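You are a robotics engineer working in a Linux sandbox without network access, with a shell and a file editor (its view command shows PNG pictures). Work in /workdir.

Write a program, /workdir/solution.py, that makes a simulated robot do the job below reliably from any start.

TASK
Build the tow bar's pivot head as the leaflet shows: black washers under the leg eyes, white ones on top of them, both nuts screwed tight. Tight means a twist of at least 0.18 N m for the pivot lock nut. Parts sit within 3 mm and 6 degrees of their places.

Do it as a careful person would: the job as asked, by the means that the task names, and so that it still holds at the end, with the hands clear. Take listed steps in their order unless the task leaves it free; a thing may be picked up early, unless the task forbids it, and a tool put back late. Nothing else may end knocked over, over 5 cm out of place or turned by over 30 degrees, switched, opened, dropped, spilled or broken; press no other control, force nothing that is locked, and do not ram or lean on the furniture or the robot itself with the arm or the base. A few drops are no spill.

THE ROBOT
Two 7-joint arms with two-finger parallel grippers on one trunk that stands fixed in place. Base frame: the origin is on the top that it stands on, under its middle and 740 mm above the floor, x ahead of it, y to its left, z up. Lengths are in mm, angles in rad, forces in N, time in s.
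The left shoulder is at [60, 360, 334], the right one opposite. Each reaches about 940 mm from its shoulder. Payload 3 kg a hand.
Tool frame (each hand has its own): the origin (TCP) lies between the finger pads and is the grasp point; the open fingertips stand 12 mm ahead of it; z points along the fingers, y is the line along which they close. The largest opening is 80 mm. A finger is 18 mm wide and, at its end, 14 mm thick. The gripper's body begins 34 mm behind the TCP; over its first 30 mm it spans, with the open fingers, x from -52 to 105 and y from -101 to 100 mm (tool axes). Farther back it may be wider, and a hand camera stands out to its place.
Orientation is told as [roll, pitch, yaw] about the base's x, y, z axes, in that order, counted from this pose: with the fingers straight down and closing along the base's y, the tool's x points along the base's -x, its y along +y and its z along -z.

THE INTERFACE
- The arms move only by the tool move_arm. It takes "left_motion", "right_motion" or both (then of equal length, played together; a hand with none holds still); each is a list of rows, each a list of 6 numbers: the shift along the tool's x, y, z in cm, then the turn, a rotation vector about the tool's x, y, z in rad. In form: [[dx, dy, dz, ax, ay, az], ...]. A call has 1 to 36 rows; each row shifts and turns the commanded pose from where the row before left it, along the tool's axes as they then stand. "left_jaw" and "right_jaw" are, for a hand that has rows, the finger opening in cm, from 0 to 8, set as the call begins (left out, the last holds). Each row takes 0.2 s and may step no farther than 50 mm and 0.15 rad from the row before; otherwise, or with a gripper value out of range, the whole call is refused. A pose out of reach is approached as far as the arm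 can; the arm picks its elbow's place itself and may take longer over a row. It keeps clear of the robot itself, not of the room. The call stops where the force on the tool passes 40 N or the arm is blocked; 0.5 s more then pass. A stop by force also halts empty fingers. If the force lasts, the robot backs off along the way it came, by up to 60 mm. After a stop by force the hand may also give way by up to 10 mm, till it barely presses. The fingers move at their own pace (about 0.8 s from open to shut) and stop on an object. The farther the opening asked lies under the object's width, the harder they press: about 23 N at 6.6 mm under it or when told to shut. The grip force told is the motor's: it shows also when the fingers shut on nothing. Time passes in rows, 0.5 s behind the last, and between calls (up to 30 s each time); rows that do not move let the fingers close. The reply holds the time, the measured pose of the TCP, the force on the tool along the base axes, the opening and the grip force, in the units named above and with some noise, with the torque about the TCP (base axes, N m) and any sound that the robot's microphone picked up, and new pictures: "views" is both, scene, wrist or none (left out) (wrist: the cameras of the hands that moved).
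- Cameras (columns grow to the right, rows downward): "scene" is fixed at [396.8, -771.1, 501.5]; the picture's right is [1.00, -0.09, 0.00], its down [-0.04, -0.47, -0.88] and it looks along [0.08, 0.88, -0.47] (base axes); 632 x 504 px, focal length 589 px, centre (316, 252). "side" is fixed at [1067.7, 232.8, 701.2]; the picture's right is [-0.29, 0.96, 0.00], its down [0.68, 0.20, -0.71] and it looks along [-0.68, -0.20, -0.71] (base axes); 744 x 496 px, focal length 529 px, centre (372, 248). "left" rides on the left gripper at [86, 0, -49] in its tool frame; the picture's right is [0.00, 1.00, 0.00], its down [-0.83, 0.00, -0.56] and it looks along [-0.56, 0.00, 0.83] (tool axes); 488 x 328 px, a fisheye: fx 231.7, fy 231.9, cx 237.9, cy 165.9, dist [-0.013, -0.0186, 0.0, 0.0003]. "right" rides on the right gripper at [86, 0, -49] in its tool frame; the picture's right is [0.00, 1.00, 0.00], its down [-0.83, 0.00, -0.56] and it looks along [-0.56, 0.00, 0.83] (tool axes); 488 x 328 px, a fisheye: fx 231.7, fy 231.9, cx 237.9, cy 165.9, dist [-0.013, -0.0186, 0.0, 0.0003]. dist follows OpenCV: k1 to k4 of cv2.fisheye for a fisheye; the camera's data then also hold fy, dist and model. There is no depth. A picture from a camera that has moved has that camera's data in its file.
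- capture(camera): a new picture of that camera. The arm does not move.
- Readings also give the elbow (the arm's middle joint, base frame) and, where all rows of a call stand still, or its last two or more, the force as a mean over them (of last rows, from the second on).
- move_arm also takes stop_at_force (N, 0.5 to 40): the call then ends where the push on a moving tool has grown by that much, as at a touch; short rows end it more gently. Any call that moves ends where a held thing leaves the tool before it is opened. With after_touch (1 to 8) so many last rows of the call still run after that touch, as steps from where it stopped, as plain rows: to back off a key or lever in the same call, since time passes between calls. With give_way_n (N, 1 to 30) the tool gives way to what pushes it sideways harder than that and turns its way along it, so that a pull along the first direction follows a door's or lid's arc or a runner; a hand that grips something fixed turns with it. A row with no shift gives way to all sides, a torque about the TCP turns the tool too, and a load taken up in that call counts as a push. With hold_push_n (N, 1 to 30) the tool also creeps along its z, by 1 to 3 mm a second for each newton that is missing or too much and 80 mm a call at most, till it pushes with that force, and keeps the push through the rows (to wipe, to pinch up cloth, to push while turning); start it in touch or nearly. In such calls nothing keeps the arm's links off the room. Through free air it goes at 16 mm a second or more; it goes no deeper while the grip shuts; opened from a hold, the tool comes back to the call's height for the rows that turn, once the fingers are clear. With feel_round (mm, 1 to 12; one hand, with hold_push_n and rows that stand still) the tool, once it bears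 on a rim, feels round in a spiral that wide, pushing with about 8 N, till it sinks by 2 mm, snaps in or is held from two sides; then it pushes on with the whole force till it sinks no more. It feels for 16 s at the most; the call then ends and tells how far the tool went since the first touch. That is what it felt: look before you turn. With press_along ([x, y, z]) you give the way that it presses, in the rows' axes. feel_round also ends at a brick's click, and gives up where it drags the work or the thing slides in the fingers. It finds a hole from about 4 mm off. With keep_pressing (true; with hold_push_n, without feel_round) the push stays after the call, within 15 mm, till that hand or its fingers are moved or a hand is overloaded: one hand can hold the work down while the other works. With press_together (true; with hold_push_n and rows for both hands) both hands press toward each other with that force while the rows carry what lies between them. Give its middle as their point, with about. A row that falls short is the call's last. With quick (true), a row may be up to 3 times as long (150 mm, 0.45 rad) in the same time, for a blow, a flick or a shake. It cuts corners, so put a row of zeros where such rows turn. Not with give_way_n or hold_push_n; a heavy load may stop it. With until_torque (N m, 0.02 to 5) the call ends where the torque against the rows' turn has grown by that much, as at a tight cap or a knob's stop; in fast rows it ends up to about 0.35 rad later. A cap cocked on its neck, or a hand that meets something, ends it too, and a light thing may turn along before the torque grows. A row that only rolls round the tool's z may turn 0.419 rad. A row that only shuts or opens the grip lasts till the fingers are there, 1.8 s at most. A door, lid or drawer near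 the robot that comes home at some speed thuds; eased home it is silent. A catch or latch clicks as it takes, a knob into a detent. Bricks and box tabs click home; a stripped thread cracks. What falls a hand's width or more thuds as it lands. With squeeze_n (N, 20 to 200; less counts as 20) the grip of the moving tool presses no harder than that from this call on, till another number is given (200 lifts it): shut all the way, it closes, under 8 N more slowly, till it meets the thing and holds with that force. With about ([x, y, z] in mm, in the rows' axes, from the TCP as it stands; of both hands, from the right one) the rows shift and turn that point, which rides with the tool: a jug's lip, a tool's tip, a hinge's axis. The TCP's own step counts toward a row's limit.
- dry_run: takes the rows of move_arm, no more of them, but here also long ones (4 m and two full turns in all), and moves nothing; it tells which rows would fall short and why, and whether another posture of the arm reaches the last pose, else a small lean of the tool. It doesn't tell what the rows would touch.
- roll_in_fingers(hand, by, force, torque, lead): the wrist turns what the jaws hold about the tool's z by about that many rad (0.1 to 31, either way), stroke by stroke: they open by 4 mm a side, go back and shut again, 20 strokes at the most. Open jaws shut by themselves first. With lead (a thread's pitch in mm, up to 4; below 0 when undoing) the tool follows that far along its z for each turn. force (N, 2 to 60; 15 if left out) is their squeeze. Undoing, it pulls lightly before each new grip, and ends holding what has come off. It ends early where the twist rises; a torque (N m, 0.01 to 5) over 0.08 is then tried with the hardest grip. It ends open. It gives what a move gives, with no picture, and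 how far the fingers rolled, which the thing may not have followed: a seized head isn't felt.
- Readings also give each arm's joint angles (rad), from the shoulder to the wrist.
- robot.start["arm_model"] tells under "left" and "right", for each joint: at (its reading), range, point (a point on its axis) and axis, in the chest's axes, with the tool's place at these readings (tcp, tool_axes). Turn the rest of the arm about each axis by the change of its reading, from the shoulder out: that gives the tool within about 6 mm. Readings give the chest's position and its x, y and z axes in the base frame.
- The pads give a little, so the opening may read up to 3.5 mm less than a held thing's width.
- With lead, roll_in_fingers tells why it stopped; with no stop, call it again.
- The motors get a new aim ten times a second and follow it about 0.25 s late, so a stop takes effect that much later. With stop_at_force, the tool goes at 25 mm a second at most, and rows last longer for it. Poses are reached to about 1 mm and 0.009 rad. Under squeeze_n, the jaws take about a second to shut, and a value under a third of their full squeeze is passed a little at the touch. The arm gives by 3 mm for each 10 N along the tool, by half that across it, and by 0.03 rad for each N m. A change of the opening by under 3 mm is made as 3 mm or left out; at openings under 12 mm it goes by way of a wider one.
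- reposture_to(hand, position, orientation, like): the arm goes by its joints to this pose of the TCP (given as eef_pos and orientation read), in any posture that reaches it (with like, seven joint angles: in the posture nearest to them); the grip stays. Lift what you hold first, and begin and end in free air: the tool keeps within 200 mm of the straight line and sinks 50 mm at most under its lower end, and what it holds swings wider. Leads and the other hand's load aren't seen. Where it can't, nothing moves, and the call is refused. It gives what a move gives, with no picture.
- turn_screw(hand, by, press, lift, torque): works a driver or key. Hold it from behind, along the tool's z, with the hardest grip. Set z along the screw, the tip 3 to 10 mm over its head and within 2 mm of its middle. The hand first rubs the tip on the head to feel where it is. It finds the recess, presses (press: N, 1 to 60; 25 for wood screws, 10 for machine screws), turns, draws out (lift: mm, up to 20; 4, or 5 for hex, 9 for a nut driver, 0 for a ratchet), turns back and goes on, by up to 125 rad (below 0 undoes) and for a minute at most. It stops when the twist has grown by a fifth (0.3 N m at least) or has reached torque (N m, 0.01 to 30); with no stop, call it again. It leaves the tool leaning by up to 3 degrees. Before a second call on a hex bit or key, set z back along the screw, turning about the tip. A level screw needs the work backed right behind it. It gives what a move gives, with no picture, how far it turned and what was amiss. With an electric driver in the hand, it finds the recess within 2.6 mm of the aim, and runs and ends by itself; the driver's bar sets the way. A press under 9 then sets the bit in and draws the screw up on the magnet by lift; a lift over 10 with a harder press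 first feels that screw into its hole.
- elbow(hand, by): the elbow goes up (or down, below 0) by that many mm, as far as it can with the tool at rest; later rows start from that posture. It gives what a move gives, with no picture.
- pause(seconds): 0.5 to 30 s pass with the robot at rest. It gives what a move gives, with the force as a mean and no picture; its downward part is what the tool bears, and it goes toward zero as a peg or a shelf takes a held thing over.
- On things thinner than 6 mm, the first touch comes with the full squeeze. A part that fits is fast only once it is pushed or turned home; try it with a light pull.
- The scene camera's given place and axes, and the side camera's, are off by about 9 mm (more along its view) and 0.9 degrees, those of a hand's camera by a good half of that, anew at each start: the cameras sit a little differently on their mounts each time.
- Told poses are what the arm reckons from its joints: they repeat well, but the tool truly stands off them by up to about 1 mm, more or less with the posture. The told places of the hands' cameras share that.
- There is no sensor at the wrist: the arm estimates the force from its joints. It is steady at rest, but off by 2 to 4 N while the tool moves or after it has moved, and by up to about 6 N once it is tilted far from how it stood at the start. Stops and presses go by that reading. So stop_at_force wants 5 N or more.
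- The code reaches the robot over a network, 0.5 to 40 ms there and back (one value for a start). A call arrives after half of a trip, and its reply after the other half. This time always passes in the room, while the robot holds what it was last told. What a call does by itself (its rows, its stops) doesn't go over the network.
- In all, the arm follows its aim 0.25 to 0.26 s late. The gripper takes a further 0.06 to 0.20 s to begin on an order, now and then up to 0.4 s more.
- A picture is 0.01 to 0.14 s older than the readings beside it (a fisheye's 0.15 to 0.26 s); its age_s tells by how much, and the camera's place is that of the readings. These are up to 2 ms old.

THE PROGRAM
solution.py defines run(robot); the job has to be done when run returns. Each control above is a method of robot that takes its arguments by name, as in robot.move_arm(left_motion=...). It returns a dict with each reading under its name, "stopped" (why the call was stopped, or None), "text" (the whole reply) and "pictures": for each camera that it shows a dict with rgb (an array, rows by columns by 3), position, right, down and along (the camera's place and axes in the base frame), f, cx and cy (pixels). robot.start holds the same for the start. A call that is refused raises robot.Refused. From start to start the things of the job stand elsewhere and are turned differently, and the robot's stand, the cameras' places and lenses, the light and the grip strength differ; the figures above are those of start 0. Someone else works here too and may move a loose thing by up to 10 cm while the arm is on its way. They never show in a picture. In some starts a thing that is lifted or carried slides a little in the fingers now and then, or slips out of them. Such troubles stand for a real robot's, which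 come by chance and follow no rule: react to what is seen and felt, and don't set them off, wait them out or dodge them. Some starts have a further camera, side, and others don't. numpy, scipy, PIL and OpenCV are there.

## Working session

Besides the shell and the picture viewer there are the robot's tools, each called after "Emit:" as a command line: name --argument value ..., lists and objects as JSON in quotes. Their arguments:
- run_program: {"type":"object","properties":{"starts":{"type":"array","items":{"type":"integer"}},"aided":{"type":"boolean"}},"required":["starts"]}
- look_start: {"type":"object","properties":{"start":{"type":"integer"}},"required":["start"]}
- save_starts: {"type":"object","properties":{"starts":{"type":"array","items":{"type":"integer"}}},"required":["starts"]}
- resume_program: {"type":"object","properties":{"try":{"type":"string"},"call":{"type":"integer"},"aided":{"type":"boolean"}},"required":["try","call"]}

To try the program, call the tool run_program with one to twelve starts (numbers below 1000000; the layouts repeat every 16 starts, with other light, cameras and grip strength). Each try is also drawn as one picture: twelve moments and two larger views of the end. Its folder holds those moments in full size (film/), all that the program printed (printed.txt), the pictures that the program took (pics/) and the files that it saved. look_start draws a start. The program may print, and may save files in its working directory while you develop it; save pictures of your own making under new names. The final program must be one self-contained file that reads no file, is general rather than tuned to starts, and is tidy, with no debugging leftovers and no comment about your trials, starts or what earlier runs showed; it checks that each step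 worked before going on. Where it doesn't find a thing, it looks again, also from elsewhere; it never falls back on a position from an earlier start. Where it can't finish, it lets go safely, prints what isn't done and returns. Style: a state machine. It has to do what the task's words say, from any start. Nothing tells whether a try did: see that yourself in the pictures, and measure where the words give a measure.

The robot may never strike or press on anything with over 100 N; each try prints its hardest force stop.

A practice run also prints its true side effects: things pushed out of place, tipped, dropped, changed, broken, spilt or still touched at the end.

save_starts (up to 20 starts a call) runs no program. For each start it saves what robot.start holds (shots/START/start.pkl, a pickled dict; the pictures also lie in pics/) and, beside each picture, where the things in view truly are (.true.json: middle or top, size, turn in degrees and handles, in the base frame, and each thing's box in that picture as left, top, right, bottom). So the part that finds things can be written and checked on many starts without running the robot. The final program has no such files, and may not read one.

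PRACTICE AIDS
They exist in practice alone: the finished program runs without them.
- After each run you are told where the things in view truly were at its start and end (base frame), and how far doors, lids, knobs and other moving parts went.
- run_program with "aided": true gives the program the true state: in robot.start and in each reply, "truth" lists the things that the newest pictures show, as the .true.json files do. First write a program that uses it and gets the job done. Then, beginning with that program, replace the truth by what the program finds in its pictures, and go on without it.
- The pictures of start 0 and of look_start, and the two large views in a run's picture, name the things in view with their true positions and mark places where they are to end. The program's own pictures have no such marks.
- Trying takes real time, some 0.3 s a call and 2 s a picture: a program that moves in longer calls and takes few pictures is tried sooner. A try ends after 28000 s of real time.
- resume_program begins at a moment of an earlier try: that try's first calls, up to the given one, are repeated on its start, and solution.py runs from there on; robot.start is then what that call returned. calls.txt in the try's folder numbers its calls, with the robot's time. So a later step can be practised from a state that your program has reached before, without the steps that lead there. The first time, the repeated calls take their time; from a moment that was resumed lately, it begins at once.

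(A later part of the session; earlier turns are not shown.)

Emit:
run_program --starts '[160,161,162,163,164,165,166,167,168,170,172,173]'

```text
start 160: the program ran to its end; ended at 1037 s after 701 calls; force stops 0; side effects: none; picture: runs/057_start160/film.png
truly, at the start (base frame, mm): tow bar yoke middle [396.0, 43.0, 37.0], turned 45.0 degrees; pivot bushing middle [134.0, -148.0, 20.0], turned 45.0 degrees; black thrust washer middle [290.0, -283.0, 15.0], turned 45.0 degrees; leg eye middle [614.0, 110.0, 16.0], turned 45.0 degrees; white thrust washer middle [237.0, -230.0, 15.0], turned 45.0 degrees; pivot bolt washer middle [388.0, -278.0, 2.0], turned 96.0 degrees; pivot bushing middle [219.0, -64.0, 20.0], turned 45.0 degrees; black thrust washer middle [354.0, -219.0, 15.0], turned 45.0 degrees; leg eye middle [668.0, 164.0, 16.0], turned 45.0 degrees; white thrust washer middle [301.0, -166.0, 15.0], turned 45.0 degrees; pivot bolt washer middle [304.0, -35.0, 2.0], turned -50.0 degrees; leg bumper middle [177.0, -106.0, 18.0], turned 45.0 degrees; yoke top plate middle [569.0, 251.0, 17.0], turned 45.0 degrees; pivot lock nut middle [749.0, 176.0, 12.0], turned 45.0 degrees; pivot lock nut middle [696.0, 229.0, 12.0], turned 45.0 degrees; brown bullet plug middle [546.0, 443.0, 7.0], turned -135.0 degrees
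truly, at the end (base frame, mm): tow bar yoke middle [396.0, 44.0, 37.0], turned 45.0 degrees; pivot bushing middle [411.0, -36.0, 27.0], turned -102.0 degrees; black thrust washer middle [410.0, -36.0, 14.0], turned 166.0 degrees; leg eye middle [427.0, -66.0, 27.0], turned 28.0 degrees; white thrust washer middle [475.0, 30.0, 41.0], turned -76.0 degrees; pivot bolt washer middle [410.0, -36.0, 52.0], turned -177.0 degrees; pivot bushing middle [475.0, 30.0, 27.0], turned -87.0 degrees; black thrust washer middle [475.0, 30.0, 14.0], turned -76.0 degrees; leg eye middle [506.0, 14.0, 27.0], turned 63.0 degrees; white thrust washer middle [411.0, -36.0, 41.0], turned 166.0 degrees; pivot bolt washer middle [476.0, 29.0, 52.0], turned 127.0 degrees; leg bumper middle [443.0, -3.0, 26.0], turned 90.0 degrees; yoke top plate middle [442.0, -3.0, 47.0], turned 45.0 degrees; pivot lock nut middle [411.0, -36.0, 62.0], turned -124.0 degrees; pivot lock nut middle [475.0, 30.0, 62.0], turned -126.0 degrees; pivot leg tray middle [629.0, 191.0, 7.0], turned 45.0 degrees
The pivot head is built and both nuts are tight.

start 161: the program ran to its end; ended at 1146 s after 719 calls; force stops 0; side effects: none; picture: runs/057_start161/film.png
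truly, at the start (base frame, mm): tow bar yoke middle [392.0, 5.0, 37.0], turned 42.0 degrees; pivot bushing middle [113.0, -125.0, 20.0], turned 42.0 degrees; black thrust washer middle [263.0, -266.0, 15.0], turned 42.0 degrees; leg eye middle [614.0, 110.0, 16.0], turned 45.0 degrees; white thrust washer middle [212.0, -211.0, 15.0], turned 42.0 degrees; pivot bolt washer middle [90.0, -173.0, 10.0], turned -5.0 degrees; pivot bushing middle [202.0, -44.0, 20.0], turned 42.0 degrees; black thrust washer middle [329.0, -205.0, 15.0], turned 42.0 degrees; leg eye middle [668.0, 164.0, 16.0], turned 45.0 degrees; white thrust washer middle [279.0, -150.0, 15.0], turned 42.0 degrees; pivot bolt washer middle [492.0, -138.0, 2.0], turned -130.0 degrees; leg bumper middle [158.0, -84.0, 18.0], turned 42.0 degrees; yoke top plate middle [569.0, 251.0, 17.0], turned 45.0 degrees; pivot lock nut middle [749.0, 176.0, 12.0], turned 45.0 degrees; pivot lock nut middle [696.0, 229.0, 12.0], turned 45.0 degrees; pivot leg tray middle [629.0, 191.0, 7.0], turned 45.0 degrees
truly, at the end (base frame, mm): tow bar yoke middle [390.0, 7.0, 37.0], turned 40.0 degrees; pivot bushing middle [397.0, -73.0, 28.0], turned -48.0 degrees; black thrust washer middle [467.0, -15.0, 14.0], turned -84.0 degrees; leg eye middle [411.0, -105.0, 27.0], turned 23.0 degrees; white thrust washer middle [468.0, -15.0, 41.0], turned -67.0 degrees; pivot bolt washer middle [397.0, -74.0, 52.0], turned 116.0 degrees; pivot bushing middle [467.0, -14.0, 28.0], turned -92.0 degrees; black thrust washer middle [398.0, -74.0, 14.0], turned 146.0 degrees; leg eye middle [497.0, -33.0, 27.0], turned 59.0 degrees; white thrust washer middle [398.0, -74.0, 41.0], turned 162.0 degrees; pivot bolt washer middle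 [467.0, -15.0, 52.0], turned -76.0 degrees; leg bumper middle [433.0, -44.0, 26.0], turned 67.0 degrees; yoke top plate middle [432.0, -44.0, 47.0], turned 40.0 degrees; pivot lock nut middle [397.0, -74.0, 62.0], turned -129.0 degrees; pivot lock nut middle [468.0, -15.0, 62.0], turned -127.0 degrees; pivot washer tray middle [232.0, -166.0, 7.0], turned 42.0 degrees
The pivot head is built and both nuts are tight.

start 162: the program ran to its end; ended at 1248 s after 838 calls; force stops 1, the hardest at 40 N; side effects: none; picture: runs/057_start162/film.png
truly, at the start (base frame, mm): tow bar yoke middle [411.0, 9.0, 37.0], turned 47.0 degrees; pivot bushing middle [149.0, -166.0, 20.0], turned 45.0 degrees; black thrust washer middle [305.0, -300.0, 15.0], turned 45.0 degrees; leg eye middle [614.0, 110.0, 16.0], turned 45.0 degrees; white thrust washer middle [252.0, -247.0, 15.0], turned 45.0 degrees; pivot bolt washer middle [380.0, -301.0, 10.0], turned -160.0 degrees; pivot bushing middle [234.0, -81.0, 20.0], turned 45.0 degrees; black thrust washer middle [369.0, -236.0, 15.0], turned 45.0 degrees; leg eye middle [668.0, 164.0, 16.0], turned 45.0 degrees; white thrust washer middle [316.0, -183.0, 15.0], turned 45.0 degrees; pivot bolt washer middle [465.0, -145.0, 2.0], turned -162.0 degrees; leg bumper middle [192.0, -123.0, 18.0], turned 45.0 degrees; yoke top plate middle [569.0, 251.0, 17.0], turned 45.0 degrees; pivot lock nut middle [749.0, 176.0, 12.0], turned 45.0 degrees; pivot lock nut middle [696.0, 229.0, 12.0], turned 45.0 degrees; pivot leg tray middle [629.0, 191.0, 7.0], turned 45.0 degrees
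truly, at the end (base frame, mm): tow bar yoke middle [408.0, 9.0, 37.0], turned 47.0 degrees; pivot bushing middle [425.0, -70.0, 27.0], turned 147.0 degrees; black thrust washer middle [425.0, -70.0, 14.0], turned 169.0 degrees; leg eye middle [441.0, -101.0, 27.0], turned 27.0 degrees; white thrust washer middle [489.0, -3.0, 41.0], turned -78.0 degrees; pivot bolt washer middle [425.0, -70.0, 52.0], turned -61.0 degrees; pivot bushing middle [488.0, -3.0, 27.0], turned -85.0 degrees; black thrust washer middle [488.0, -3.0, 14.0], turned -75.0 degrees; leg eye middle [520.0, -17.0, 27.0], turned 65.0 degrees; white thrust washer middle [425.0, -70.0, 41.0], turned 167.0 degrees; pivot bolt washer middle [488.0, -3.0, 52.0], turned 79.0 degrees; leg bumper middle [457.0, -37.0, 26.0], turned 77.0 degrees; yoke top plate middle [456.0, -36.0, 47.0], turned 46.0 degrees; pivot lock nut middle [425.0, -70.0, 62.0], turned 177.0 degrees; pivot lock nut middle [488.0, -3.0, 62.0], turned 177.0 degrees; pivot washer tray middle [270.0, -201.0, 7.0], turned 45.0 degrees
The pivot head is built and both nuts are tight.

start 163: the program ran to its end; ended at 1254 s after 892 calls; force stops 0; side effects: none; picture: runs/057_start163/film.png
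truly, at the start (base frame, mm): tow bar yoke middle [396.0, 18.0, 37.0], turned 40.0 degrees; pivot bushing middle [134.0, -148.0, 20.0], turned 45.0 degrees; black thrust washer middle [290.0, -283.0, 15.0], turned 45.0 degrees; leg eye middle [614.0, 110.0, 16.0], turned 45.0 degrees; white thrust washer middle [237.0, -230.0, 15.0], turned 45.0 degrees; pivot bolt washer middle [360.0, -316.0, 2.0], turned -1.0 degrees; pivot bushing middle [219.0, -64.0, 20.0], turned 45.0 degrees; black thrust washer middle [354.0, -219.0, 15.0], turned 45.0 degrees; leg eye middle [668.0, 164.0, 16.0], turned 45.0 degrees; white thrust washer middle [301.0, -166.0, 15.0], turned 45.0 degrees; pivot bolt washer middle [332.0, -101.0, 9.0], turned -36.0 degrees; leg bumper middle [177.0, -106.0, 18.0], turned 45.0 degrees; yoke top plate middle [569.0, 251.0, 17.0], turned 45.0 degrees; pivot lock nut middle [749.0, 176.0, 12.0], turned 45.0 degrees; pivot lock nut middle [696.0, 229.0, 12.0], turned 45.0 degrees; pivot leg tray middle [629.0, 191.0, 7.0], turned 45.0 degrees
truly, at the end (base frame, mm): tow bar yoke middle [396.0, 18.0, 37.0], turned 40.0 degrees; pivot bushing middle [403.0, -63.0, 28.0], turned 172.0 degrees; black thrust washer middle [403.0, -63.0, 14.0], turned -80.0 degrees; leg eye middle [416.0, -95.0, 27.0], turned 22.0 degrees; white thrust washer middle [403.0, -63.0, 41.0], turned -67.0 degrees; pivot bolt washer middle [403.0, -63.0, 52.0], turned -113.0 degrees; pivot bushing middle [473.0, -4.0, 27.0], turned -92.0 degrees; black thrust washer middle [473.0, -4.0, 14.0], turned -66.0 degrees; leg eye middle [503.0, -23.0, 27.0], turned 58.0 degrees; white thrust washer middle [474.0, -4.0, 41.0], turned -60.0 degrees; pivot bolt washer middle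 [474.0, -4.0, 52.0], turned 92.0 degrees; leg bumper middle [438.0, -34.0, 26.0], turned 84.0 degrees; yoke top plate middle [438.0, -33.0, 47.0], turned 39.0 degrees; pivot lock nut middle [403.0, -63.0, 62.0], turned -129.0 degrees; pivot lock nut middle [474.0, -4.0, 62.0], turned -132.0 degrees; pivot washer tray middle [255.0, -184.0, 7.0], turned 45.0 degrees
The pivot head is built and both nuts are tight.

start 164: the program ran to its end; ended at 1149 s after 783 calls; force stops 0; side effects: none; picture: runs/057_start164/film.png
truly, at the start (base frame, mm): tow bar yoke middle [406.0, 15.0, 37.0], turned 45.0 degrees; pivot bushing middle [137.0, -159.0, 20.0], turned 46.0 degrees; black thrust washer middle [295.0, -290.0, 15.0], turned 46.0 degrees; leg eye middle [614.0, 110.0, 16.0], turned 45.0 degrees; white thrust washer middle [241.0, -238.0, 15.0], turned 46.0 degrees; pivot bolt washer middle [587.0, -77.0, 2.0], turned -159.0 degrees; pivot bushing middle [220.0, -72.0, 20.0], turned 46.0 degrees; black thrust washer middle [357.0, -225.0, 15.0], turned 46.0 degrees; leg eye middle [668.0, 164.0, 16.0], turned 45.0 degrees; white thrust washer middle [303.0, -173.0, 15.0], turned 46.0 degrees; pivot bolt washer middle [360.0, -107.0, 2.0], turned 167.0 degrees; leg bumper middle [178.0, -116.0, 18.0], turned 46.0 degrees; yoke top plate middle [569.0, 251.0, 17.0], turned 45.0 degrees; pivot lock nut middle [749.0, 176.0, 12.0], turned 45.0 degrees; pivot lock nut middle [696.0, 229.0, 12.0], turned 45.0 degrees; pivot leg tray middle [629.0, 191.0, 7.0], turned 45.0 degrees
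truly, at the end (base frame, mm): tow bar yoke middle [406.0, 15.0, 37.0], turned 45.0 degrees; pivot bushing middle [485.0, 2.0, 27.0], turned 165.0 degrees; black thrust washer middle [485.0, 1.0, 14.0], turned -60.0 degrees; leg eye middle [437.0, -95.0, 27.0], turned 28.0 degrees; white thrust washer middle [421.0, -64.0, 41.0], turned 166.0 degrees; pivot bolt washer middle [486.0, 1.0, 52.0], turned 140.0 degrees; pivot bushing middle [421.0, -64.0, 27.0], turned -133.0 degrees; black thrust washer middle [422.0, -64.0, 14.0], turned 167.0 degrees; leg eye middle [516.0, -14.0, 27.0], turned 63.0 degrees; white thrust washer middle [486.0, 1.0, 41.0], turned -65.0 degrees; pivot bolt washer middle [421.0, -63.0, 52.0], turned -177.0 degrees; leg bumper middle [453.0, -31.0, 26.0], turned 91.0 degrees; yoke top plate middle [453.0, -31.0, 47.0], turned 45.0 degrees; pivot lock nut middle [421.0, -64.0, 62.0], turned 174.0 degrees; pivot lock nut middle [486.0, 1.0, 62.0], turned -144.0 degrees; pivot washer tray middle [258.0, -192.0, 7.0], turned 46.0 degrees
The pivot head is built and both nuts are tight.

start 165: the program ran to its end; ended at 1170 s after 984 calls; force stops 0; side effects: none; picture: runs/057_start165/film.png
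truly, at the start (base frame, mm): tow bar yoke middle [350.0, -12.0, 37.0], turned 44.0 degrees; pivot bushing middle [103.0, -196.0, 20.0], turned 46.0 degrees; black thrust washer middle [262.0, -327.0, 15.0], turned 46.0 degrees; leg eye middle [579.0, 75.0, 16.0], turned 45.0 degrees; white thrust washer middle [207.0, -275.0, 15.0], turned 46.0 degrees; pivot bolt washer middle [459.0, -199.0, 2.0], turned -39.0 degrees; pivot bushing middle [186.0, -109.0, 20.0], turned 46.0 degrees; black thrust washer middle [324.0, -261.0, 15.0], turned 46.0 degrees; leg eye middle [632.0, 128.0, 16.0], turned 45.0 degrees; white thrust washer middle [269.0, -210.0, 15.0], turned 46.0 degrees; pivot bolt washer middle [250.0, -153.0, 6.0], turned -17.0 degrees; leg bumper middle [144.0, -153.0, 18.0], turned 46.0 degrees; yoke top plate middle [534.0, 216.0, 17.0], turned 45.0 degrees; pivot lock nut middle [713.0, 141.0, 12.0], turned 45.0 degrees; pivot lock nut middle [660.0, 194.0, 12.0], turned 45.0 degrees; pivot leg tray middle [594.0, 156.0, 7.0], turned 45.0 degrees
truly, at the end (base frame, mm): tow bar yoke middle [350.0, -13.0, 37.0], turned 44.0 degrees; pivot bushing middle [363.0, -92.0, 27.0], turned -129.0 degrees; black thrust washer middle [430.0, -29.0, 14.0], turned -46.0 degrees; leg eye middle [378.0, -123.0, 27.0], turned 25.0 degrees; white thrust washer middle [363.0, -93.0, 41.0], turned -164.0 degrees; pivot bolt washer middle [363.0, -92.0, 52.0], turned -178.0 degrees; pivot bushing middle [429.0, -29.0, 28.0], turned -90.0 degrees; black thrust washer middle [363.0, -93.0, 14.0], turned 150.0 degrees; leg eye middle [460.0, -46.0, 27.0], turned 60.0 degrees; white thrust washer middle [430.0, -29.0, 41.0], turned -60.0 degrees; pivot bolt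 washer middle [430.0, -29.0, 52.0], turned 175.0 degrees; leg bumper middle [397.0, -61.0, 26.0], turned 89.0 degrees; yoke top plate middle [396.0, -60.0, 47.0], turned 44.0 degrees; pivot lock nut middle [430.0, -29.0, 62.0], turned 179.0 degrees; pivot lock nut middle [363.0, -92.0, 62.0], turned 174.0 degrees; pivot washer tray middle [224.0, -229.0, 7.0], turned 46.0 degrees
The pivot head is put together, but a nut took a twist of only 0.17 N m

start 166: the program ran to its end; ended at 1491 s after 1532 calls; force stops 3, the hardest at 40 N; side effects: none; picture: runs/057_start166/film.png
truly, at the start (base frame, mm): tow bar yoke middle [374.0, 8.0, 37.0], turned 48.0 degrees; pivot bushing middle [134.0, -148.0, 20.0], turned 45.0 degrees; black thrust washer middle [290.0, -283.0, 15.0], turned 45.0 degrees; leg eye middle [614.0, 110.0, 16.0], turned 45.0 degrees; white thrust washer middle [237.0, -230.0, 15.0], turned 45.0 degrees; pivot bolt washer middle [142.0, -276.0, 2.0], turned 73.0 degrees; pivot bushing middle [219.0, -64.0, 20.0], turned 45.0 degrees; black thrust washer middle [354.0, -219.0, 15.0], turned 45.0 degrees; leg eye middle [668.0, 164.0, 16.0], turned 45.0 degrees; white thrust washer middle [301.0, -166.0, 15.0], turned 45.0 degrees; pivot bolt washer middle [231.0, 68.0, 2.0], turned -83.0 degrees; leg bumper middle [177.0, -106.0, 18.0], turned 45.0 degrees; yoke top plate middle [569.0, 251.0, 17.0], turned 45.0 degrees; pivot lock nut middle [749.0, 176.0, 12.0], turned 45.0 degrees; pivot lock nut middle [696.0, 229.0, 12.0], turned 45.0 degrees; pivot leg tray middle [629.0, 191.0, 7.0], turned 45.0 degrees
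truly, at the end (base frame, mm): tow bar yoke middle [368.0, 16.0, 37.0], turned 52.0 degrees; pivot bushing middle [392.0, -61.0, 27.0], turned -179.0 degrees; black thrust washer middle [392.0, -61.0, 14.0], turned -77.0 degrees; leg eye middle [410.0, -91.0, 27.0], turned 31.0 degrees; white thrust washer middle [450.0, 10.0, 41.0], turned -84.0 degrees; pivot bolt washer middle [392.0, -61.0, 52.0], turned -147.0 degrees; pivot bushing middle [449.0, 11.0, 27.0], turned -84.0 degrees; black thrust washer middle [449.0, 11.0, 14.0], turned -72.0 degrees; leg eye middle [481.0, -4.0, 27.0], turned 66.0 degrees; white thrust washer middle [392.0, -61.0, 41.0], turned 172.0 degrees; pivot bolt washer middle [448.0, 11.0, 52.0], turned -58.0 degrees; leg bumper middle [421.0, -26.0, 26.0], turned 81.0 degrees; yoke top plate middle [420.0, -25.0, 47.0], turned 51.0 degrees; pivot lock nut middle [392.0, -61.0, 62.0], turned 179.0 degrees; pivot lock nut middle [449.0, 11.0, 62.0], turned -121.0 degrees; pivot washer tray middle [254.0, -184.0, 7.0], turned 45.0 degrees
The pivot head is built and both nuts are tight.

start 167: the program ran to its end; ended at 1274 s after 839 calls; force stops 0; side effects: none; picture: runs/057_start167/film.png
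truly, at the start (base frame, mm): tow bar yoke middle [386.0, 12.0, 37.0], turned 51.0 degrees; pivot bushing middle [118.0, -117.0, 20.0], turned 42.0 degrees; black thrust washer middle [267.0, -259.0, 15.0], turned 42.0 degrees; leg eye middle [614.0, 110.0, 16.0], turned 45.0 degrees; white thrust washer middle [216.0, -203.0, 15.0], turned 42.0 degrees; pivot bolt washer middle [529.0, -148.0, 2.0], turned 38.0 degrees; pivot bushing middle [206.0, -36.0, 20.0], turned 42.0 degrees; black thrust washer middle [333.0, -198.0, 15.0], turned 42.0 degrees; leg eye middle [668.0, 164.0, 16.0], turned 45.0 degrees; white thrust washer middle [283.0, -143.0, 15.0], turned 42.0 degrees; pivot bolt washer middle [337.0, -123.0, 12.0], turned 111.0 degrees; leg bumper middle [162.0, -77.0, 18.0], turned 42.0 degrees; yoke top plate middle [569.0, 251.0, 17.0], turned 45.0 degrees; pivot lock nut middle [749.0, 176.0, 12.0], turned 45.0 degrees; pivot lock nut middle [696.0, 229.0, 12.0], turned 45.0 degrees; pivot leg tray middle [629.0, 191.0, 7.0], turned 45.0 degrees
truly, at the end (base frame, mm): tow bar yoke middle [385.0, 13.0, 37.0], turned 51.0 degrees; pivot bushing middle [407.0, -65.0, 27.0], turned -173.0 degrees; black thrust washer middle [464.0, 6.0, 14.0], turned -56.0 degrees; leg eye middle [426.0, -93.0, 27.0], turned 33.0 degrees; white thrust washer middle [465.0, 6.0, 41.0], turned -56.0 degrees; pivot bolt washer middle [465.0, 6.0, 52.0], turned 57.0 degrees; pivot bushing middle [465.0, 6.0, 27.0], turned -81.0 degrees; black thrust washer middle [407.0, -65.0, 14.0], turned 85.0 degrees; leg eye middle [497.0, -6.0, 27.0], turned 69.0 degrees; white thrust washer middle [407.0, -65.0, 41.0], turned -112.0 degrees; pivot bolt washer middle [407.0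, -65.0, 52.0], turned -88.0 degrees; leg bumper middle [436.0, -30.0, 26.0], turned 79.0 degrees; yoke top plate middle [436.0, -29.0, 47.0], turned 51.0 degrees; pivot lock nut middle [407.0, -65.0, 62.0], turned 177.0 degrees; pivot lock nut middle [465.0, 6.0, 62.0], turned 160.0 degrees; pivot washer tray middle [236.0, -158.0, 7.0], turned 43.0 degrees
The pivot head is built and both nuts are tight.

start 168: the program ran to its end; ended at 1212 s after 808 calls; force stops 0; side effects: none; picture: runs/057_start168/film.png
truly, at the start (base frame, mm): tow bar yoke middle [389.0, 14.0, 37.0], turned 48.0 degrees; pivot bushing middle [135.0, -142.0, 20.0], turned 45.0 degrees; black thrust washer middle [290.0, -278.0, 15.0], turned 45.0 degrees; leg eye middle [614.0, 110.0, 16.0], turned 45.0 degrees; white thrust washer middle [237.0, -224.0, 15.0], turned 45.0 degrees; pivot bolt washer middle [47.0, -156.0, 2.0], turned -36.0 degrees; pivot bushing middle [221.0, -58.0, 20.0], turned 45.0 degrees; black thrust washer middle [354.0, -214.0, 15.0], turned 45.0 degrees; leg eye middle [668.0, 164.0, 16.0], turned 45.0 degrees; white thrust washer middle [301.0, -161.0, 15.0], turned 45.0 degrees; pivot bolt washer middle [235.0, 86.0, 2.0], turned 166.0 degrees; leg bumper middle [178.0, -100.0, 18.0], turned 45.0 degrees; yoke top plate middle [569.0, 251.0, 17.0], turned 45.0 degrees; pivot lock nut middle [749.0, 176.0, 12.0], turned 45.0 degrees; pivot lock nut middle [696.0, 229.0, 12.0], turned 45.0 degrees; pivot leg tray middle [629.0, 191.0, 7.0], turned 45.0 degrees
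truly, at the end (base frame, mm): tow bar yoke middle [388.0, 12.0, 37.0], turned 47.0 degrees; pivot bushing middle [405.0, -66.0, 27.0], turned -161.0 degrees; black thrust washer middle [404.0, -67.0, 14.0], turned 136.0 degrees; leg eye middle [421.0, -97.0, 27.0], turned 28.0 degrees; white thrust washer middle [468.0, 0.0, 41.0], turned -60.0 degrees; pivot bolt washer middle [467.0, 0.0, 52.0], turned -54.0 degrees; pivot bushing middle [468.0, 0.0, 27.0], turned -87.0 degrees; black thrust washer middle [467.0, 0.0, 14.0], turned -59.0 degrees; leg eye middle [499.0, -16.0, 27.0], turned 62.0 degrees; white thrust washer middle [405.0, -67.0, 41.0], turned 150.0 degrees; pivot bolt washer middle [404.0, -67.0, 52.0], turned -38.0 degrees; leg bumper middle [436.0, -34.0, 26.0], turned 63.0 degrees; yoke top plate middle [435.0, -33.0, 47.0], turned 47.0 degrees; pivot lock nut middle [405.0, -67.0, 62.0], turned 172.0 degrees; pivot lock nut middle [468.0, 0.0, 62.0], turned -127.0 degrees; pivot washer tray middle [255.0, -178.0, 7.0], turned 45.0 degrees
The pivot head is built and both nuts are tight.

start 170: the program ran to its end; ended at 1263 s after 1452 calls; force stops 1, the hardest at 40 N; side effects: none; picture: runs/057_start170/film.png
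truly, at the start (base frame, mm): tow bar yoke middle [350.0, -18.0, 37.0], turned 43.0 degrees; pivot bushing middle [116.0, -194.0, 20.0], turned 38.0 degrees; black thrust washer middle [254.0, -346.0, 15.0], turned 38.0 degrees; leg eye middle [579.0, 75.0, 16.0], turned 45.0 degrees; white thrust washer middle [208.0, -287.0, 15.0], turned 38.0 degrees; pivot bolt washer middle [216.0, -352.0, 6.0], turned -171.0 degrees; pivot bushing middle [211.0, -120.0, 20.0], turned 38.0 degrees; black thrust washer middle [325.0, -291.0, 15.0], turned 38.0 degrees; leg eye middle [632.0, 128.0, 16.0], turned 45.0 degrees; white thrust washer middle [279.0, -232.0, 15.0], turned 38.0 degrees; pivot bolt washer middle [207.0, 35.0, 2.0], turned -114.0 degrees; leg bumper middle [163.0, -157.0, 18.0], turned 38.0 degrees; yoke top plate middle [534.0, 216.0, 17.0], turned 45.0 degrees; pivot lock nut middle [713.0, 141.0, 12.0], turned 45.0 degrees; pivot lock nut middle [660.0, 194.0, 12.0], turned 45.0 degrees; pivot leg tray middle [594.0, 156.0, 7.0], turned 45.0 degrees
truly, at the end (base frame, mm): tow bar yoke middle [349.0, -17.0, 37.0], turned 42.0 degrees; pivot bushing middle [359.0, -97.0, 27.0], turned -177.0 degrees; black thrust washer middle [359.0, -98.0, 14.0], turned 119.0 degrees; leg eye middle [374.0, -129.0, 27.0], turned 25.0 degrees; white thrust washer middle [360.0, -98.0, 41.0], turned -5.0 degrees; pivot bolt washer middle [427.0, -37.0, 52.0], turned -152.0 degrees; pivot bushing middle [428.0, -36.0, 27.0], turned -99.0 degrees; black thrust washer middle [427.0, -36.0, 14.0], turned -71.0 degrees; leg eye middle [457.0, -55.0, 27.0], turned 58.0 degrees; white thrust washer middle [428.0, -37.0, 41.0], turned -72.0 degrees; pivot bolt washer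 middle [359.0, -98.0, 52.0], turned 145.0 degrees; leg bumper middle [393.0, -67.0, 26.0], turned 84.0 degrees; yoke top plate middle [394.0, -67.0, 47.0], turned 41.0 degrees; pivot lock nut middle [428.0, -36.0, 62.0], turned -129.0 degrees; pivot lock nut middle [359.0, -98.0, 62.0], turned -128.0 degrees; pivot washer tray middle [231.0, -245.0, 6.0], turned 38.0 degrees
The pivot head is built and both nuts are tight.

start 172: the program ran to its end; ended at 1256 s after 1082 calls; force stops 1, the hardest at 40 N; side effects: none; picture: runs/057_start172/film.png
truly, at the start (base frame, mm): tow bar yoke middle [396.0, -1.0, 37.0], turned 61.0 degrees; pivot bushing middle [134.0, -148.0, 20.0], turned 45.0 degrees; black thrust washer middle [290.0, -283.0, 15.0], turned 45.0 degrees; leg eye middle [614.0, 110.0, 16.0], turned 45.0 degrees; white thrust washer middle [237.0, -230.0, 15.0], turned 45.0 degrees; pivot bolt washer middle [195.0, -379.0, 2.0], turned -44.0 degrees; pivot bushing middle [219.0, -64.0, 20.0], turned 45.0 degrees; black thrust washer middle [354.0, -219.0, 15.0], turned 45.0 degrees; leg eye middle [668.0, 164.0, 16.0], turned 45.0 degrees; white thrust washer middle [301.0, -166.0, 15.0], turned 45.0 degrees; pivot bolt washer middle [209.0, 39.0, 2.0], turned -80.0 degrees; leg bumper middle [177.0, -106.0, 18.0], turned 45.0 degrees; yoke top plate middle [569.0, 251.0, 17.0], turned 45.0 degrees; pivot lock nut middle [749.0, 176.0, 12.0], turned 45.0 degrees; pivot lock nut middle [696.0, 229.0, 12.0], turned 45.0 degrees; brown bullet plug middle [546.0, 443.0, 7.0], turned -135.0 degrees
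truly, at the end (base frame, mm): tow bar yoke middle [394.0, 2.0, 37.0], turned 64.0 degrees; pivot bushing middle [433.0, -68.0, 28.0], turned -164.0 degrees; black thrust washer middle [433.0, -68.0, 14.0], turned 154.0 degrees; leg eye middle [459.0, -92.0, 27.0], turned 46.0 degrees; white thrust washer middle [474.0, 15.0, 41.0], turned -41.0 degrees; pivot bolt washer middle [433.0, -68.0, 52.0], turned 93.0 degrees; pivot bushing middle [473.0, 15.0, 28.0], turned -68.0 degrees; black thrust washer middle [473.0, 15.0, 14.0], turned -41.0 degrees; leg eye middle [508.0, 10.0, 27.0], turned 82.0 degrees; white thrust washer middle [433.0, -69.0, 41.0], turned 167.0 degrees; pivot bolt washer middle [473.0, 14.0, 52.0], turned -170.0 degrees; leg bumper middle [453.0, -27.0, 26.0], turned 109.0 degrees; yoke top plate middle [453.0, -27.0, 47.0], turned 64.0 degrees; pivot lock nut middle [434.0, -68.0, 62.0], turned 179.0 degrees; pivot lock nut middle [474.0, 15.0, 62.0], turned -104.0 degrees; pivot washer tray middle [255.0, -184.0, 7.0], turned 45.0 degrees
The pivot head is built and both nuts are tight.

start 173: the program ran to its end; ended at 1096 s after 1571 calls; force stops 0; side effects: none; picture: runs/057_start173/film.png
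truly, at the start (base frame, mm): tow bar yoke middle [406.0, 30.0, 37.0], turned 44.0 degrees; pivot bushing middle [132.0, -142.0, 20.0], turned 46.0 degrees; black thrust washer middle [290.0, -274.0, 15.0], turned 46.0 degrees; leg eye middle [614.0, 110.0, 16.0], turned 45.0 degrees; white thrust washer middle [236.0, -222.0, 15.0], turned 46.0 degrees; pivot bolt washer middle [245.0, -391.0, 2.0], turned 150.0 degrees; pivot bushing middle [215.0, -56.0, 20.0], turned 46.0 degrees; black thrust washer middle [352.0, -209.0, 15.0], turned 46.0 degrees; leg eye middle [668.0, 164.0, 16.0], turned 45.0 degrees; white thrust washer middle [298.0, -157.0, 15.0], turned 46.0 degrees; pivot bolt washer middle [269.0, 81.0, 2.0], turned -136.0 degrees; leg bumper middle [173.0, -99.0, 18.0], turned 46.0 degrees; yoke top plate middle [569.0, 251.0, 17.0], turned 45.0 degrees; pivot lock nut middle [749.0, 176.0, 12.0], turned 45.0 degrees; pivot lock nut middle [696.0, 229.0, 12.0], turned 45.0 degrees; pivot leg tray middle [629.0, 191.0, 7.0], turned 45.0 degrees
truly, at the end (base frame, mm): tow bar yoke middle [406.0, 30.0, 37.0], turned 44.0 degrees; pivot bushing middle [419.0, -50.0, 27.0], turned 178.0 degrees; black thrust washer middle [419.0, -50.0, 14.0], turned -74.0 degrees; leg eye middle [435.0, -81.0, 27.0], turned 28.0 degrees; white thrust washer middle [419.0, -51.0, 41.0], turned 168.0 degrees; pivot bolt washer middle [419.0, -49.0, 52.0], turned -30.0 degrees; pivot bushing middle [485.0, 15.0, 27.0], turned -89.0 degrees; black thrust washer middle [485.0, 15.0, 14.0], turned -29.0 degrees; leg eye middle [515.0, -2.0, 27.0], turned 61.0 degrees; white thrust washer middle [486.0, 14.0, 41.0], turned -61.0 degrees; pivot bolt washer middle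 [486.0, 14.0, 52.0], turned 87.0 degrees; leg bumper middle [452.0, -18.0, 26.0], turned 90.0 degrees; yoke top plate middle [452.0, -17.0, 47.0], turned 44.0 degrees; pivot lock nut middle [419.0, -50.0, 62.0], turned -129.0 degrees; pivot lock nut middle [485.0, 14.0, 62.0], turned -127.0 degrees; pivot leg tray middle [629.0, 191.0, 7.0], turned 45.0 degrees
The pivot head is built and both nuts are tight.
```

```bash
cd /workdir; for f in runs/046_*/log.txt runs/05[03]_*/log.txt; do g=$(grep -A3 "^GRASP 12" $f | grep gripped | head -1 | awk '{print $3}'); echo "$(echo $f | cut -d/ -f2) F=$g $(grep '  tight' $f | awk '{printf "[n%s tw%s sp%s fl%s u%s] ",$2,$3,$4,$5,$6}')"; done | cut -c1-260; tail -400 runs/057_start165/calls.txt | awk '{print $4}' | uniq -c | tail -20; ls runs/057_start165; tail -5 runs/057_start165/calls.txt
```

```text
046_start100 F= 
046_start101 F=36.90 [n38 tw0.40 sp0.80 fl23.00 u56.99] [n50 tw0.29 sp0.80 fl23.00 u56.73] 
046_start102 F=23.30 [n36 tw0.29 sp0.60 fl23.20 u56.65] [n37 tw0.29 sp0.70 fl23.30 u56.06] 
046_start104 F=43.10 [n84 tw0.45 sp0.70 fl23.30 u56.17] [n68 tw0.58 sp1.00 fl23.00 u56.63] 
046_start105 F=43.50 [n43 tw0.52 sp0.70 fl23.00 u56.74] 
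046_start106 F= 
046_start107 F= 
046_start108 F=30.00 [n52 tw0.27 sp0.50 fl23.00 u56.55] [n52 tw0.25 sp0.50 fl23.30 u56.43] [n2 tw0.21 sp0.50 fl23.30 u56.23] [n2 tw0.33 sp0.70 fl23.30 u56.13] 
046_start109 F=39.50 [n50 tw0.34 sp0.60 fl23.10 u56.51] [n91 tw0.36 sp0.60 fl23.10 u56.04] 
046_start118 F=31.70 [n45 tw0.27 sp0.70 fl23.40 u55.68] [n42 tw0.27 sp0.70 fl23.40 u55.64] 
046_start96 F=38.60 [n54 tw0.50 sp0.60 fl23.40 u55.25] [n39 tw0.35 sp0.90 fl23.10 u56.44] 
046_start99 F=41.10 [n39 tw0.36 sp0.70 fl23.10 u56.21] [n66 tw0.44 sp0.70 fl23.10 u56.05] 
050_start120 F=40.40 [n70 tw0.52 sp0.80 fl23.00 u56.41] [n76 tw0.34 sp0.90 fl23.00 u56.29] 
050_start121 F= 
050_start122 F=35.10 [n94 tw0.34 sp0.50 fl23.00 u56.27] [n87 tw0.33 sp0.50 fl23.00 u56.38] 
050_start123 F=27.20 [n37 tw0.21 sp0.80 fl23.10 u57.19] [n2 tw0.23 sp0.60 fl23.10 u57.09] [n2 tw0.30 sp0.60 fl23.10 u56.99] [n64 tw0.22 sp0.60 fl23.10 u56.45] [n2 tw0.26 sp0.60 fl23.10 u56.54] 
050_start124 F=32.00 [n53 tw0.27 sp0.70 fl23.10 u56.64] [n55 tw0.42 sp0.90 fl23.10 u56.31] 
050_start125 F=27.00 [n53 tw0.26 sp0.70 fl23.40 u56.14] [n69 tw0.32 sp0.80 fl23.00 u55.98] 
050_start126 F=31.90 [n78 tw0.24 sp0.80 fl23.20 u56.24] [n2 tw0.46 sp0.60 fl23.20 u56.64] [n39 tw0.23 sp0.80 fl23.20 u57.82] [n2 tw0.27 sp0.60 fl23.20 u58.22] 
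050_start127 F=39.00 [n39 tw0.39 sp0.70 fl23.10 u56.09] [n64 tw0.39 sp0.70 fl23.10 u56.28] 
050_start129 F=40.30 [n76 tw0.38 sp0.90 fl23.10 u56.48] [n61 tw0.39 sp0.60 fl23.10 u56.44] 
050_start130 F=26.70 [n62 tw0.20 sp0.70 fl23.40 u53.88] [n2 tw0.27 sp0.50 fl23.30 u56.58] [n59 tw0.28 sp1.00 fl23.10 u56.44] 
050_start132 F=34.30 [n52 tw0.28 sp0.70 fl23.20 u57.17] [n70 tw0.36 sp0.50 fl23.40 u55.37] 
050_start134 F=30.20 [n57 tw0.39 sp0.90 fl23.10 u56.67] [n84 tw0.42 sp0.70 fl23.30 u56.93] 
053_start135 F=38.60 [n76 tw0.33 sp0.80 fl23.20 u54.98] [n66 tw0.24 sp0.80 fl23.20 u56.56] [n2 tw0.36 sp0.80 fl23.20 u56.56] 
053_start136 F=41.00 [n59 tw0.46 sp1.00 fl23.00 u56.27] [n59 tw0.44 sp0.70 fl23.00 u56.38] 
053_start137 F=35.80 [n58 tw0.35 sp0.80 fl23.00 u56.98] [n50 tw0.42 sp0.80 fl23.00 u57.10] 
053_start138 F=31.80 [n50 tw0.22 sp0.90 fl23.10 u56.01] [n2 tw0.37 sp0.90 fl23.10 u56.71] [n58 tw0.26 sp0.90 fl23.10 u56.58] 
053_start142 F=19.80 [n37 tw0.29 sp0.70 fl23.10 u57.31] [n42 tw0.24 sp0.70 fl23.10 u56.61] [n2 tw0.29 sp0.70 fl23.10 u56.41] 
053_start143 F=34.20 [n38 tw0.32 sp0.60 fl23.00 u57.16] [n65 tw0.28 sp0.60 fl23.20 u56.47] 
053_start144 F=32.60 [n37 tw0.24 sp0.50 fl23.00 u56.27] [n2 tw0.33 sp0.70 fl23.00 u56.87] [n41 tw0.26 sp0.50 fl23.00 u56.74] 
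053_start145 F=32.40 [n94 tw0.37 sp0.60 fl23.50 u56.38] [n52 tw0.23 sp1.00 fl23.50 u56.39] [n2 tw0.33 sp0.60 fl23.50 u56.09] 
053_start146 F=32.90 [n53 tw0.31 sp0.80 fl23.20 u56.75] [n38 tw0.34 sp0.80 fl23.20 u56.78] 
053_start147 F=29.00 [n44 tw0.27 sp0.70 fl23.20 u57.00] [n68 tw0.27 sp0.70 fl23.20 u57.20] 
053_start149 F=36.40 [n56 tw0.21 sp0.70 fl23.10 u57.32] [n2 tw0.37 sp0.70 fl23.10 u56.92] [n44 tw0.25 sp1.00 fl23.10 u56.40] 
053_start150 F= 
    244 move_arm
      1 dry_run
      1 move_arm
      1 dry_run
      1 move_arm
      1 dry_run
      1 move_arm
      1 dry_run
      1 move_arm
      1 dry_run
      9 move_arm
      1 dry_run
    131 move_arm
      1 dry_run
      2 move_arm
      1 dry_run
      2 move_arm
calls.txt
film
film.png
pics
printed.txt
solution.py
980 1166.1 s move_arm
981 1167.2 s move_arm
982 1167.3 s dry_run
983 1168.8 s move_arm
984 1170.4 s move_arm
```

```bash
cd /workdir; awk '$1>=575 && $1<=835 {d=$2-p; p=$2; printf "%s:%.1f%s ",$1,d,($4=="dry_run"?"D":"")}' runs/057_start165/calls.txt; echo; grep -n "stroke" runs/053_start149/log.txt | head -30 | cut -c1-140
```

```text
575:669.8 576:1.7 577:1.3 578:0.0D 579:7.6 580:1.5 581:0.9 582:1.0 583:0.9 584:0.9 585:1.9 586:1.2 587:4.8 588:1.1 589:1.6 590:1.7 591:2.9 592:1.7 593:2.9 594:2.0 595:2.9 596:1.7 597:1.2 598:3.9 599:2.1 600:2.9 601:1.8 602:3.3 603:1.7 604:2.9 605:1.9 606:1.0 607:2.9 608:1.7 609:2.9 610:1.9 611:1.1 612:3.9 613:2.1 614:2.9 615:1.8 616:2.9 617:2.1 618:2.9 619:2.0 620:2.9 621:1.7 622:2.9 623:1.9 624:4.2 625:1.7 626:2.9 627:1.7 628:1.7 629:0.9 630:1.0 631:0.9 632:0.9 633:0.9 634:0.9 635:1.0 636:0.9 637:0.9 638:0.9 639:0.9 640:0.9 641:1.0 642:0.9 643:0.9 644:0.9 645:0.9 646:1.0 647:0.9 648:0.9 649:0.9 650:0.9 651:0.9 652:1.0 653:0.9 654:0.9 655:0.9 656:0.9 657:0.9 658:1.0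 659:0.9 660:0.9 661:0.9 662:0.9 663:0.9 664:1.0 665:0.9 666:0.7 667:0.7 668:0.7 669:0.7 670:0.8 671:0.7 672:0.7 673:0.7 674:0.7 675:0.7 676:0.8 677:0.7 678:1.7 679:0.7 680:0.7 681:0.8 682:0.7 683:0.7 684:0.7 685:0.7 686:0.8 687:0.7 688:0.7 689:0.7 690:0.7 691:0.9 692:1.9 693:0.8 694:0.7 695:0.7 696:0.7 697:0.8 698:0.7 699:0.7 700:0.7 701:0.7 702:0.7 703:0.8 704:0.7 705:2.1 706:0.7 707:0.8 708:0.7 709:0.7 710:0.7 711:0.7 712:0.7 713:0.7 714:0.8 715:0.7 716:0.7 717:0.7 718:0.9 719:1.8 720:0.7 721:0.7 722:0.7 723:0.7 724:0.7 725:0.8 726:0.7 727:0.7 728:0.7 729:0.7 730:0.7 731:0.8 732:2.5 733:0.7 734:0.7 735:0.8 736:0.7 737:0.7 738:0.7 739:0.7 740:0.7 741:0.8 742:0.7 743:0.7 744:0.7 745:0.9 746:1.7 747:0.8 748:0.7 749:0.7 750:0.7 751:0.7 752:0.8 753:0.7 754:0.7 755:0.7 756:0.7 757:0.8 758:0.7 759:1.7 760:0.7 761:0.7 762:0.7 763:0.8 764:0.7 765:0.7 766:0.7 767:0.7 768:0.7 769:0.8 770:0.7 771:0.7 772:0.9 773:1.9 774:0.7 775:0.8 776:0.7 777:0.7 778:0.7 779:0.7 780:0.8 781:0.7 782:0.7 783:0.7 784:0.7 785:0.8 786:1.7 787:0.7 788:0.7 789:0.7 790:0.7 791:0.7 792:0.8 793:0.7 794:0.7 795:0.7 796:0.8 797:0.7 798:0.7 799:0.9 800:1.7 801:0.7 802:0.8 803:0.7 804:0.7 805:0.7 806:0.7 807:0.8 808:0.7 809:0.7 810:0.7 811:0.7 812:0.7 813:2.2 814:0.7 815:0.7 816:0.7 817:0.7 818:0.8 819:0.7 820:0.7 821:0.7 822:0.7 823:0.8 824:0.7 825:0.7 826:0.9 827:1.5 828:1.3 829:0.1D 830:1.9 831:0.1D 832:1.5 833:0.3D 834:3.1 835:0.4D 
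286:  stroke 1933.12 65.52 23.40 [-1.7 2.4 1.7] None
287:  stroke 1693.17 64.22 23.40 [5.3 2.9 0.3] None
288:  stroke 1453.18 62.82 23.40 [1.7 0.2 0.8] None
289:  stroke 1213.17 62.22 23.40 [4.4 1.7 1.5] None
290:  stroke 973.17 61.02 23.40 [4.1 2.3 0.2] None
291:  stroke 733.17 60.12 23.40 [5.4 3.0 -0.2] None
293:  stroke 492.97 59.32 23.40 [2.5 -0.7 0.1] stopped in row 12 (left hand): the torque grew by the amount asked; the commanded pose is now
295:  stroke 275.77 58.72 23.10 [0.6 0.4 0.2] stopped in row 11 (left hand): the torque grew by the amount asked; the commanded pose is now 
296:  stroke 253.17 58.62 23.10 [1.7 -1.2 0.2] None
297:  stroke 13.18 57.22 23.10 [3.5 -3.0 -0.3] None
298:  stroke 0.00 57.22 23.10 [1.8 -0.2 -0.3] None
326:  stroke 1779.06 64.51 23.40 [-2.0 -2.4 1.0] None
327:  stroke 1539.00 63.21 23.40 [-1.4 -2.4 1.0] None
329:  stroke 1416.55 63.11 23.40 [3.0 -0.4 1.3] stopped in row 7 (left hand): the torque grew by the amount asked; the commanded pose is now
330:  stroke 1298.92 62.41 23.40 [1.4 3.8 0.9] None
332:  stroke 1182.67 61.50 23.40 [0.3 -0.1 0.5] stopped in row 7 (left hand): the torque grew by the amount asked; the commanded pose is now
334:  stroke 1163.77 61.40 23.40 [2.3 -0.6 0.4] stopped in row 3 (left hand): the torque grew by the amount asked; the commanded pose is now
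335:  stroke 1059.01 61.00 23.40 [1.2 -0.9 -0.3] None
336:  stroke 819.03 60.20 23.40 [1.5 -0.1 -0.4] None
337:  stroke 579.03 58.80 23.40 [2.9 0.0 -0.1] None
339:  stroke 510.86 58.70 23.40 [2.4 -0.6 1.5] stopped in row 4 (left hand): the torque grew by the amount asked; the commanded pose is now 
340:  stroke 339.01 57.70 23.40 [4.2 -1.2 0.9] None
341:  stroke 99.02 56.70 23.40 [2.7 -0.2 0.6] None
343:  stroke 38.82 56.81 23.10 [2.0 -0.5 2.0] stopped in row 4 (left hand): the torque grew by the amount asked; the commanded pose is now t
344:  stroke 0.00 56.61 23.10 [1.7 1.0 1.0] None
```

View /workdir/runs/057_start166/film.png

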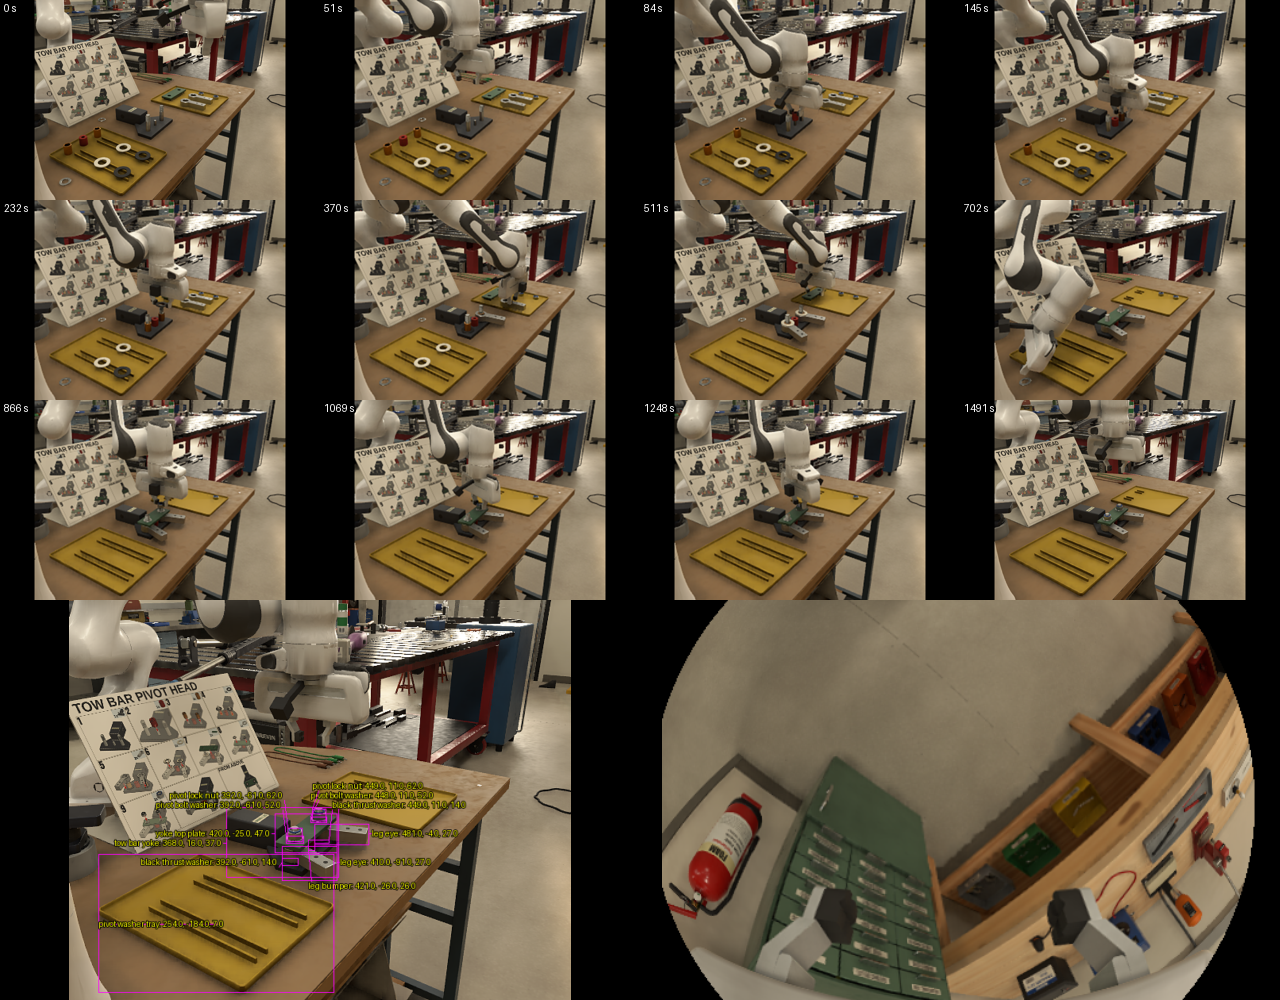

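```bash
cd /workdir; for f in runs/046_*/log.txt runs/05[03]_*/log.txt; do echo "$(echo $f | cut -d/ -f2) $(awk '/^[A-Z_]+ [0-9]+ /{st=$1" "$2} /^  yoke/{gsub(/[][]/,""); if (sqrt($2*$2+$3*$3)>2.5 || $4>1.3 || $4<-1.3) printf "(%s: %s %s %s) ",st,$2,$3,$4} /^  located/{printf "(LOC %s) ", st}' $f)"; done | awk 'NF>1' | cut -c1-250; ls runs/057_start166/pics | grep -c left.png; head -c 600 runs/057_start166/printed.txt
```

```text
046_start101 (VERIFY 12: -0.8 2.8 0.9) 
046_start102 (VERIFY 12: 3.2 3.3 1.4) 
050_start129 (VERIFY 12: 0.1 3.3 1.5) 
134
The pivot head is built and both nuts are tight.
```

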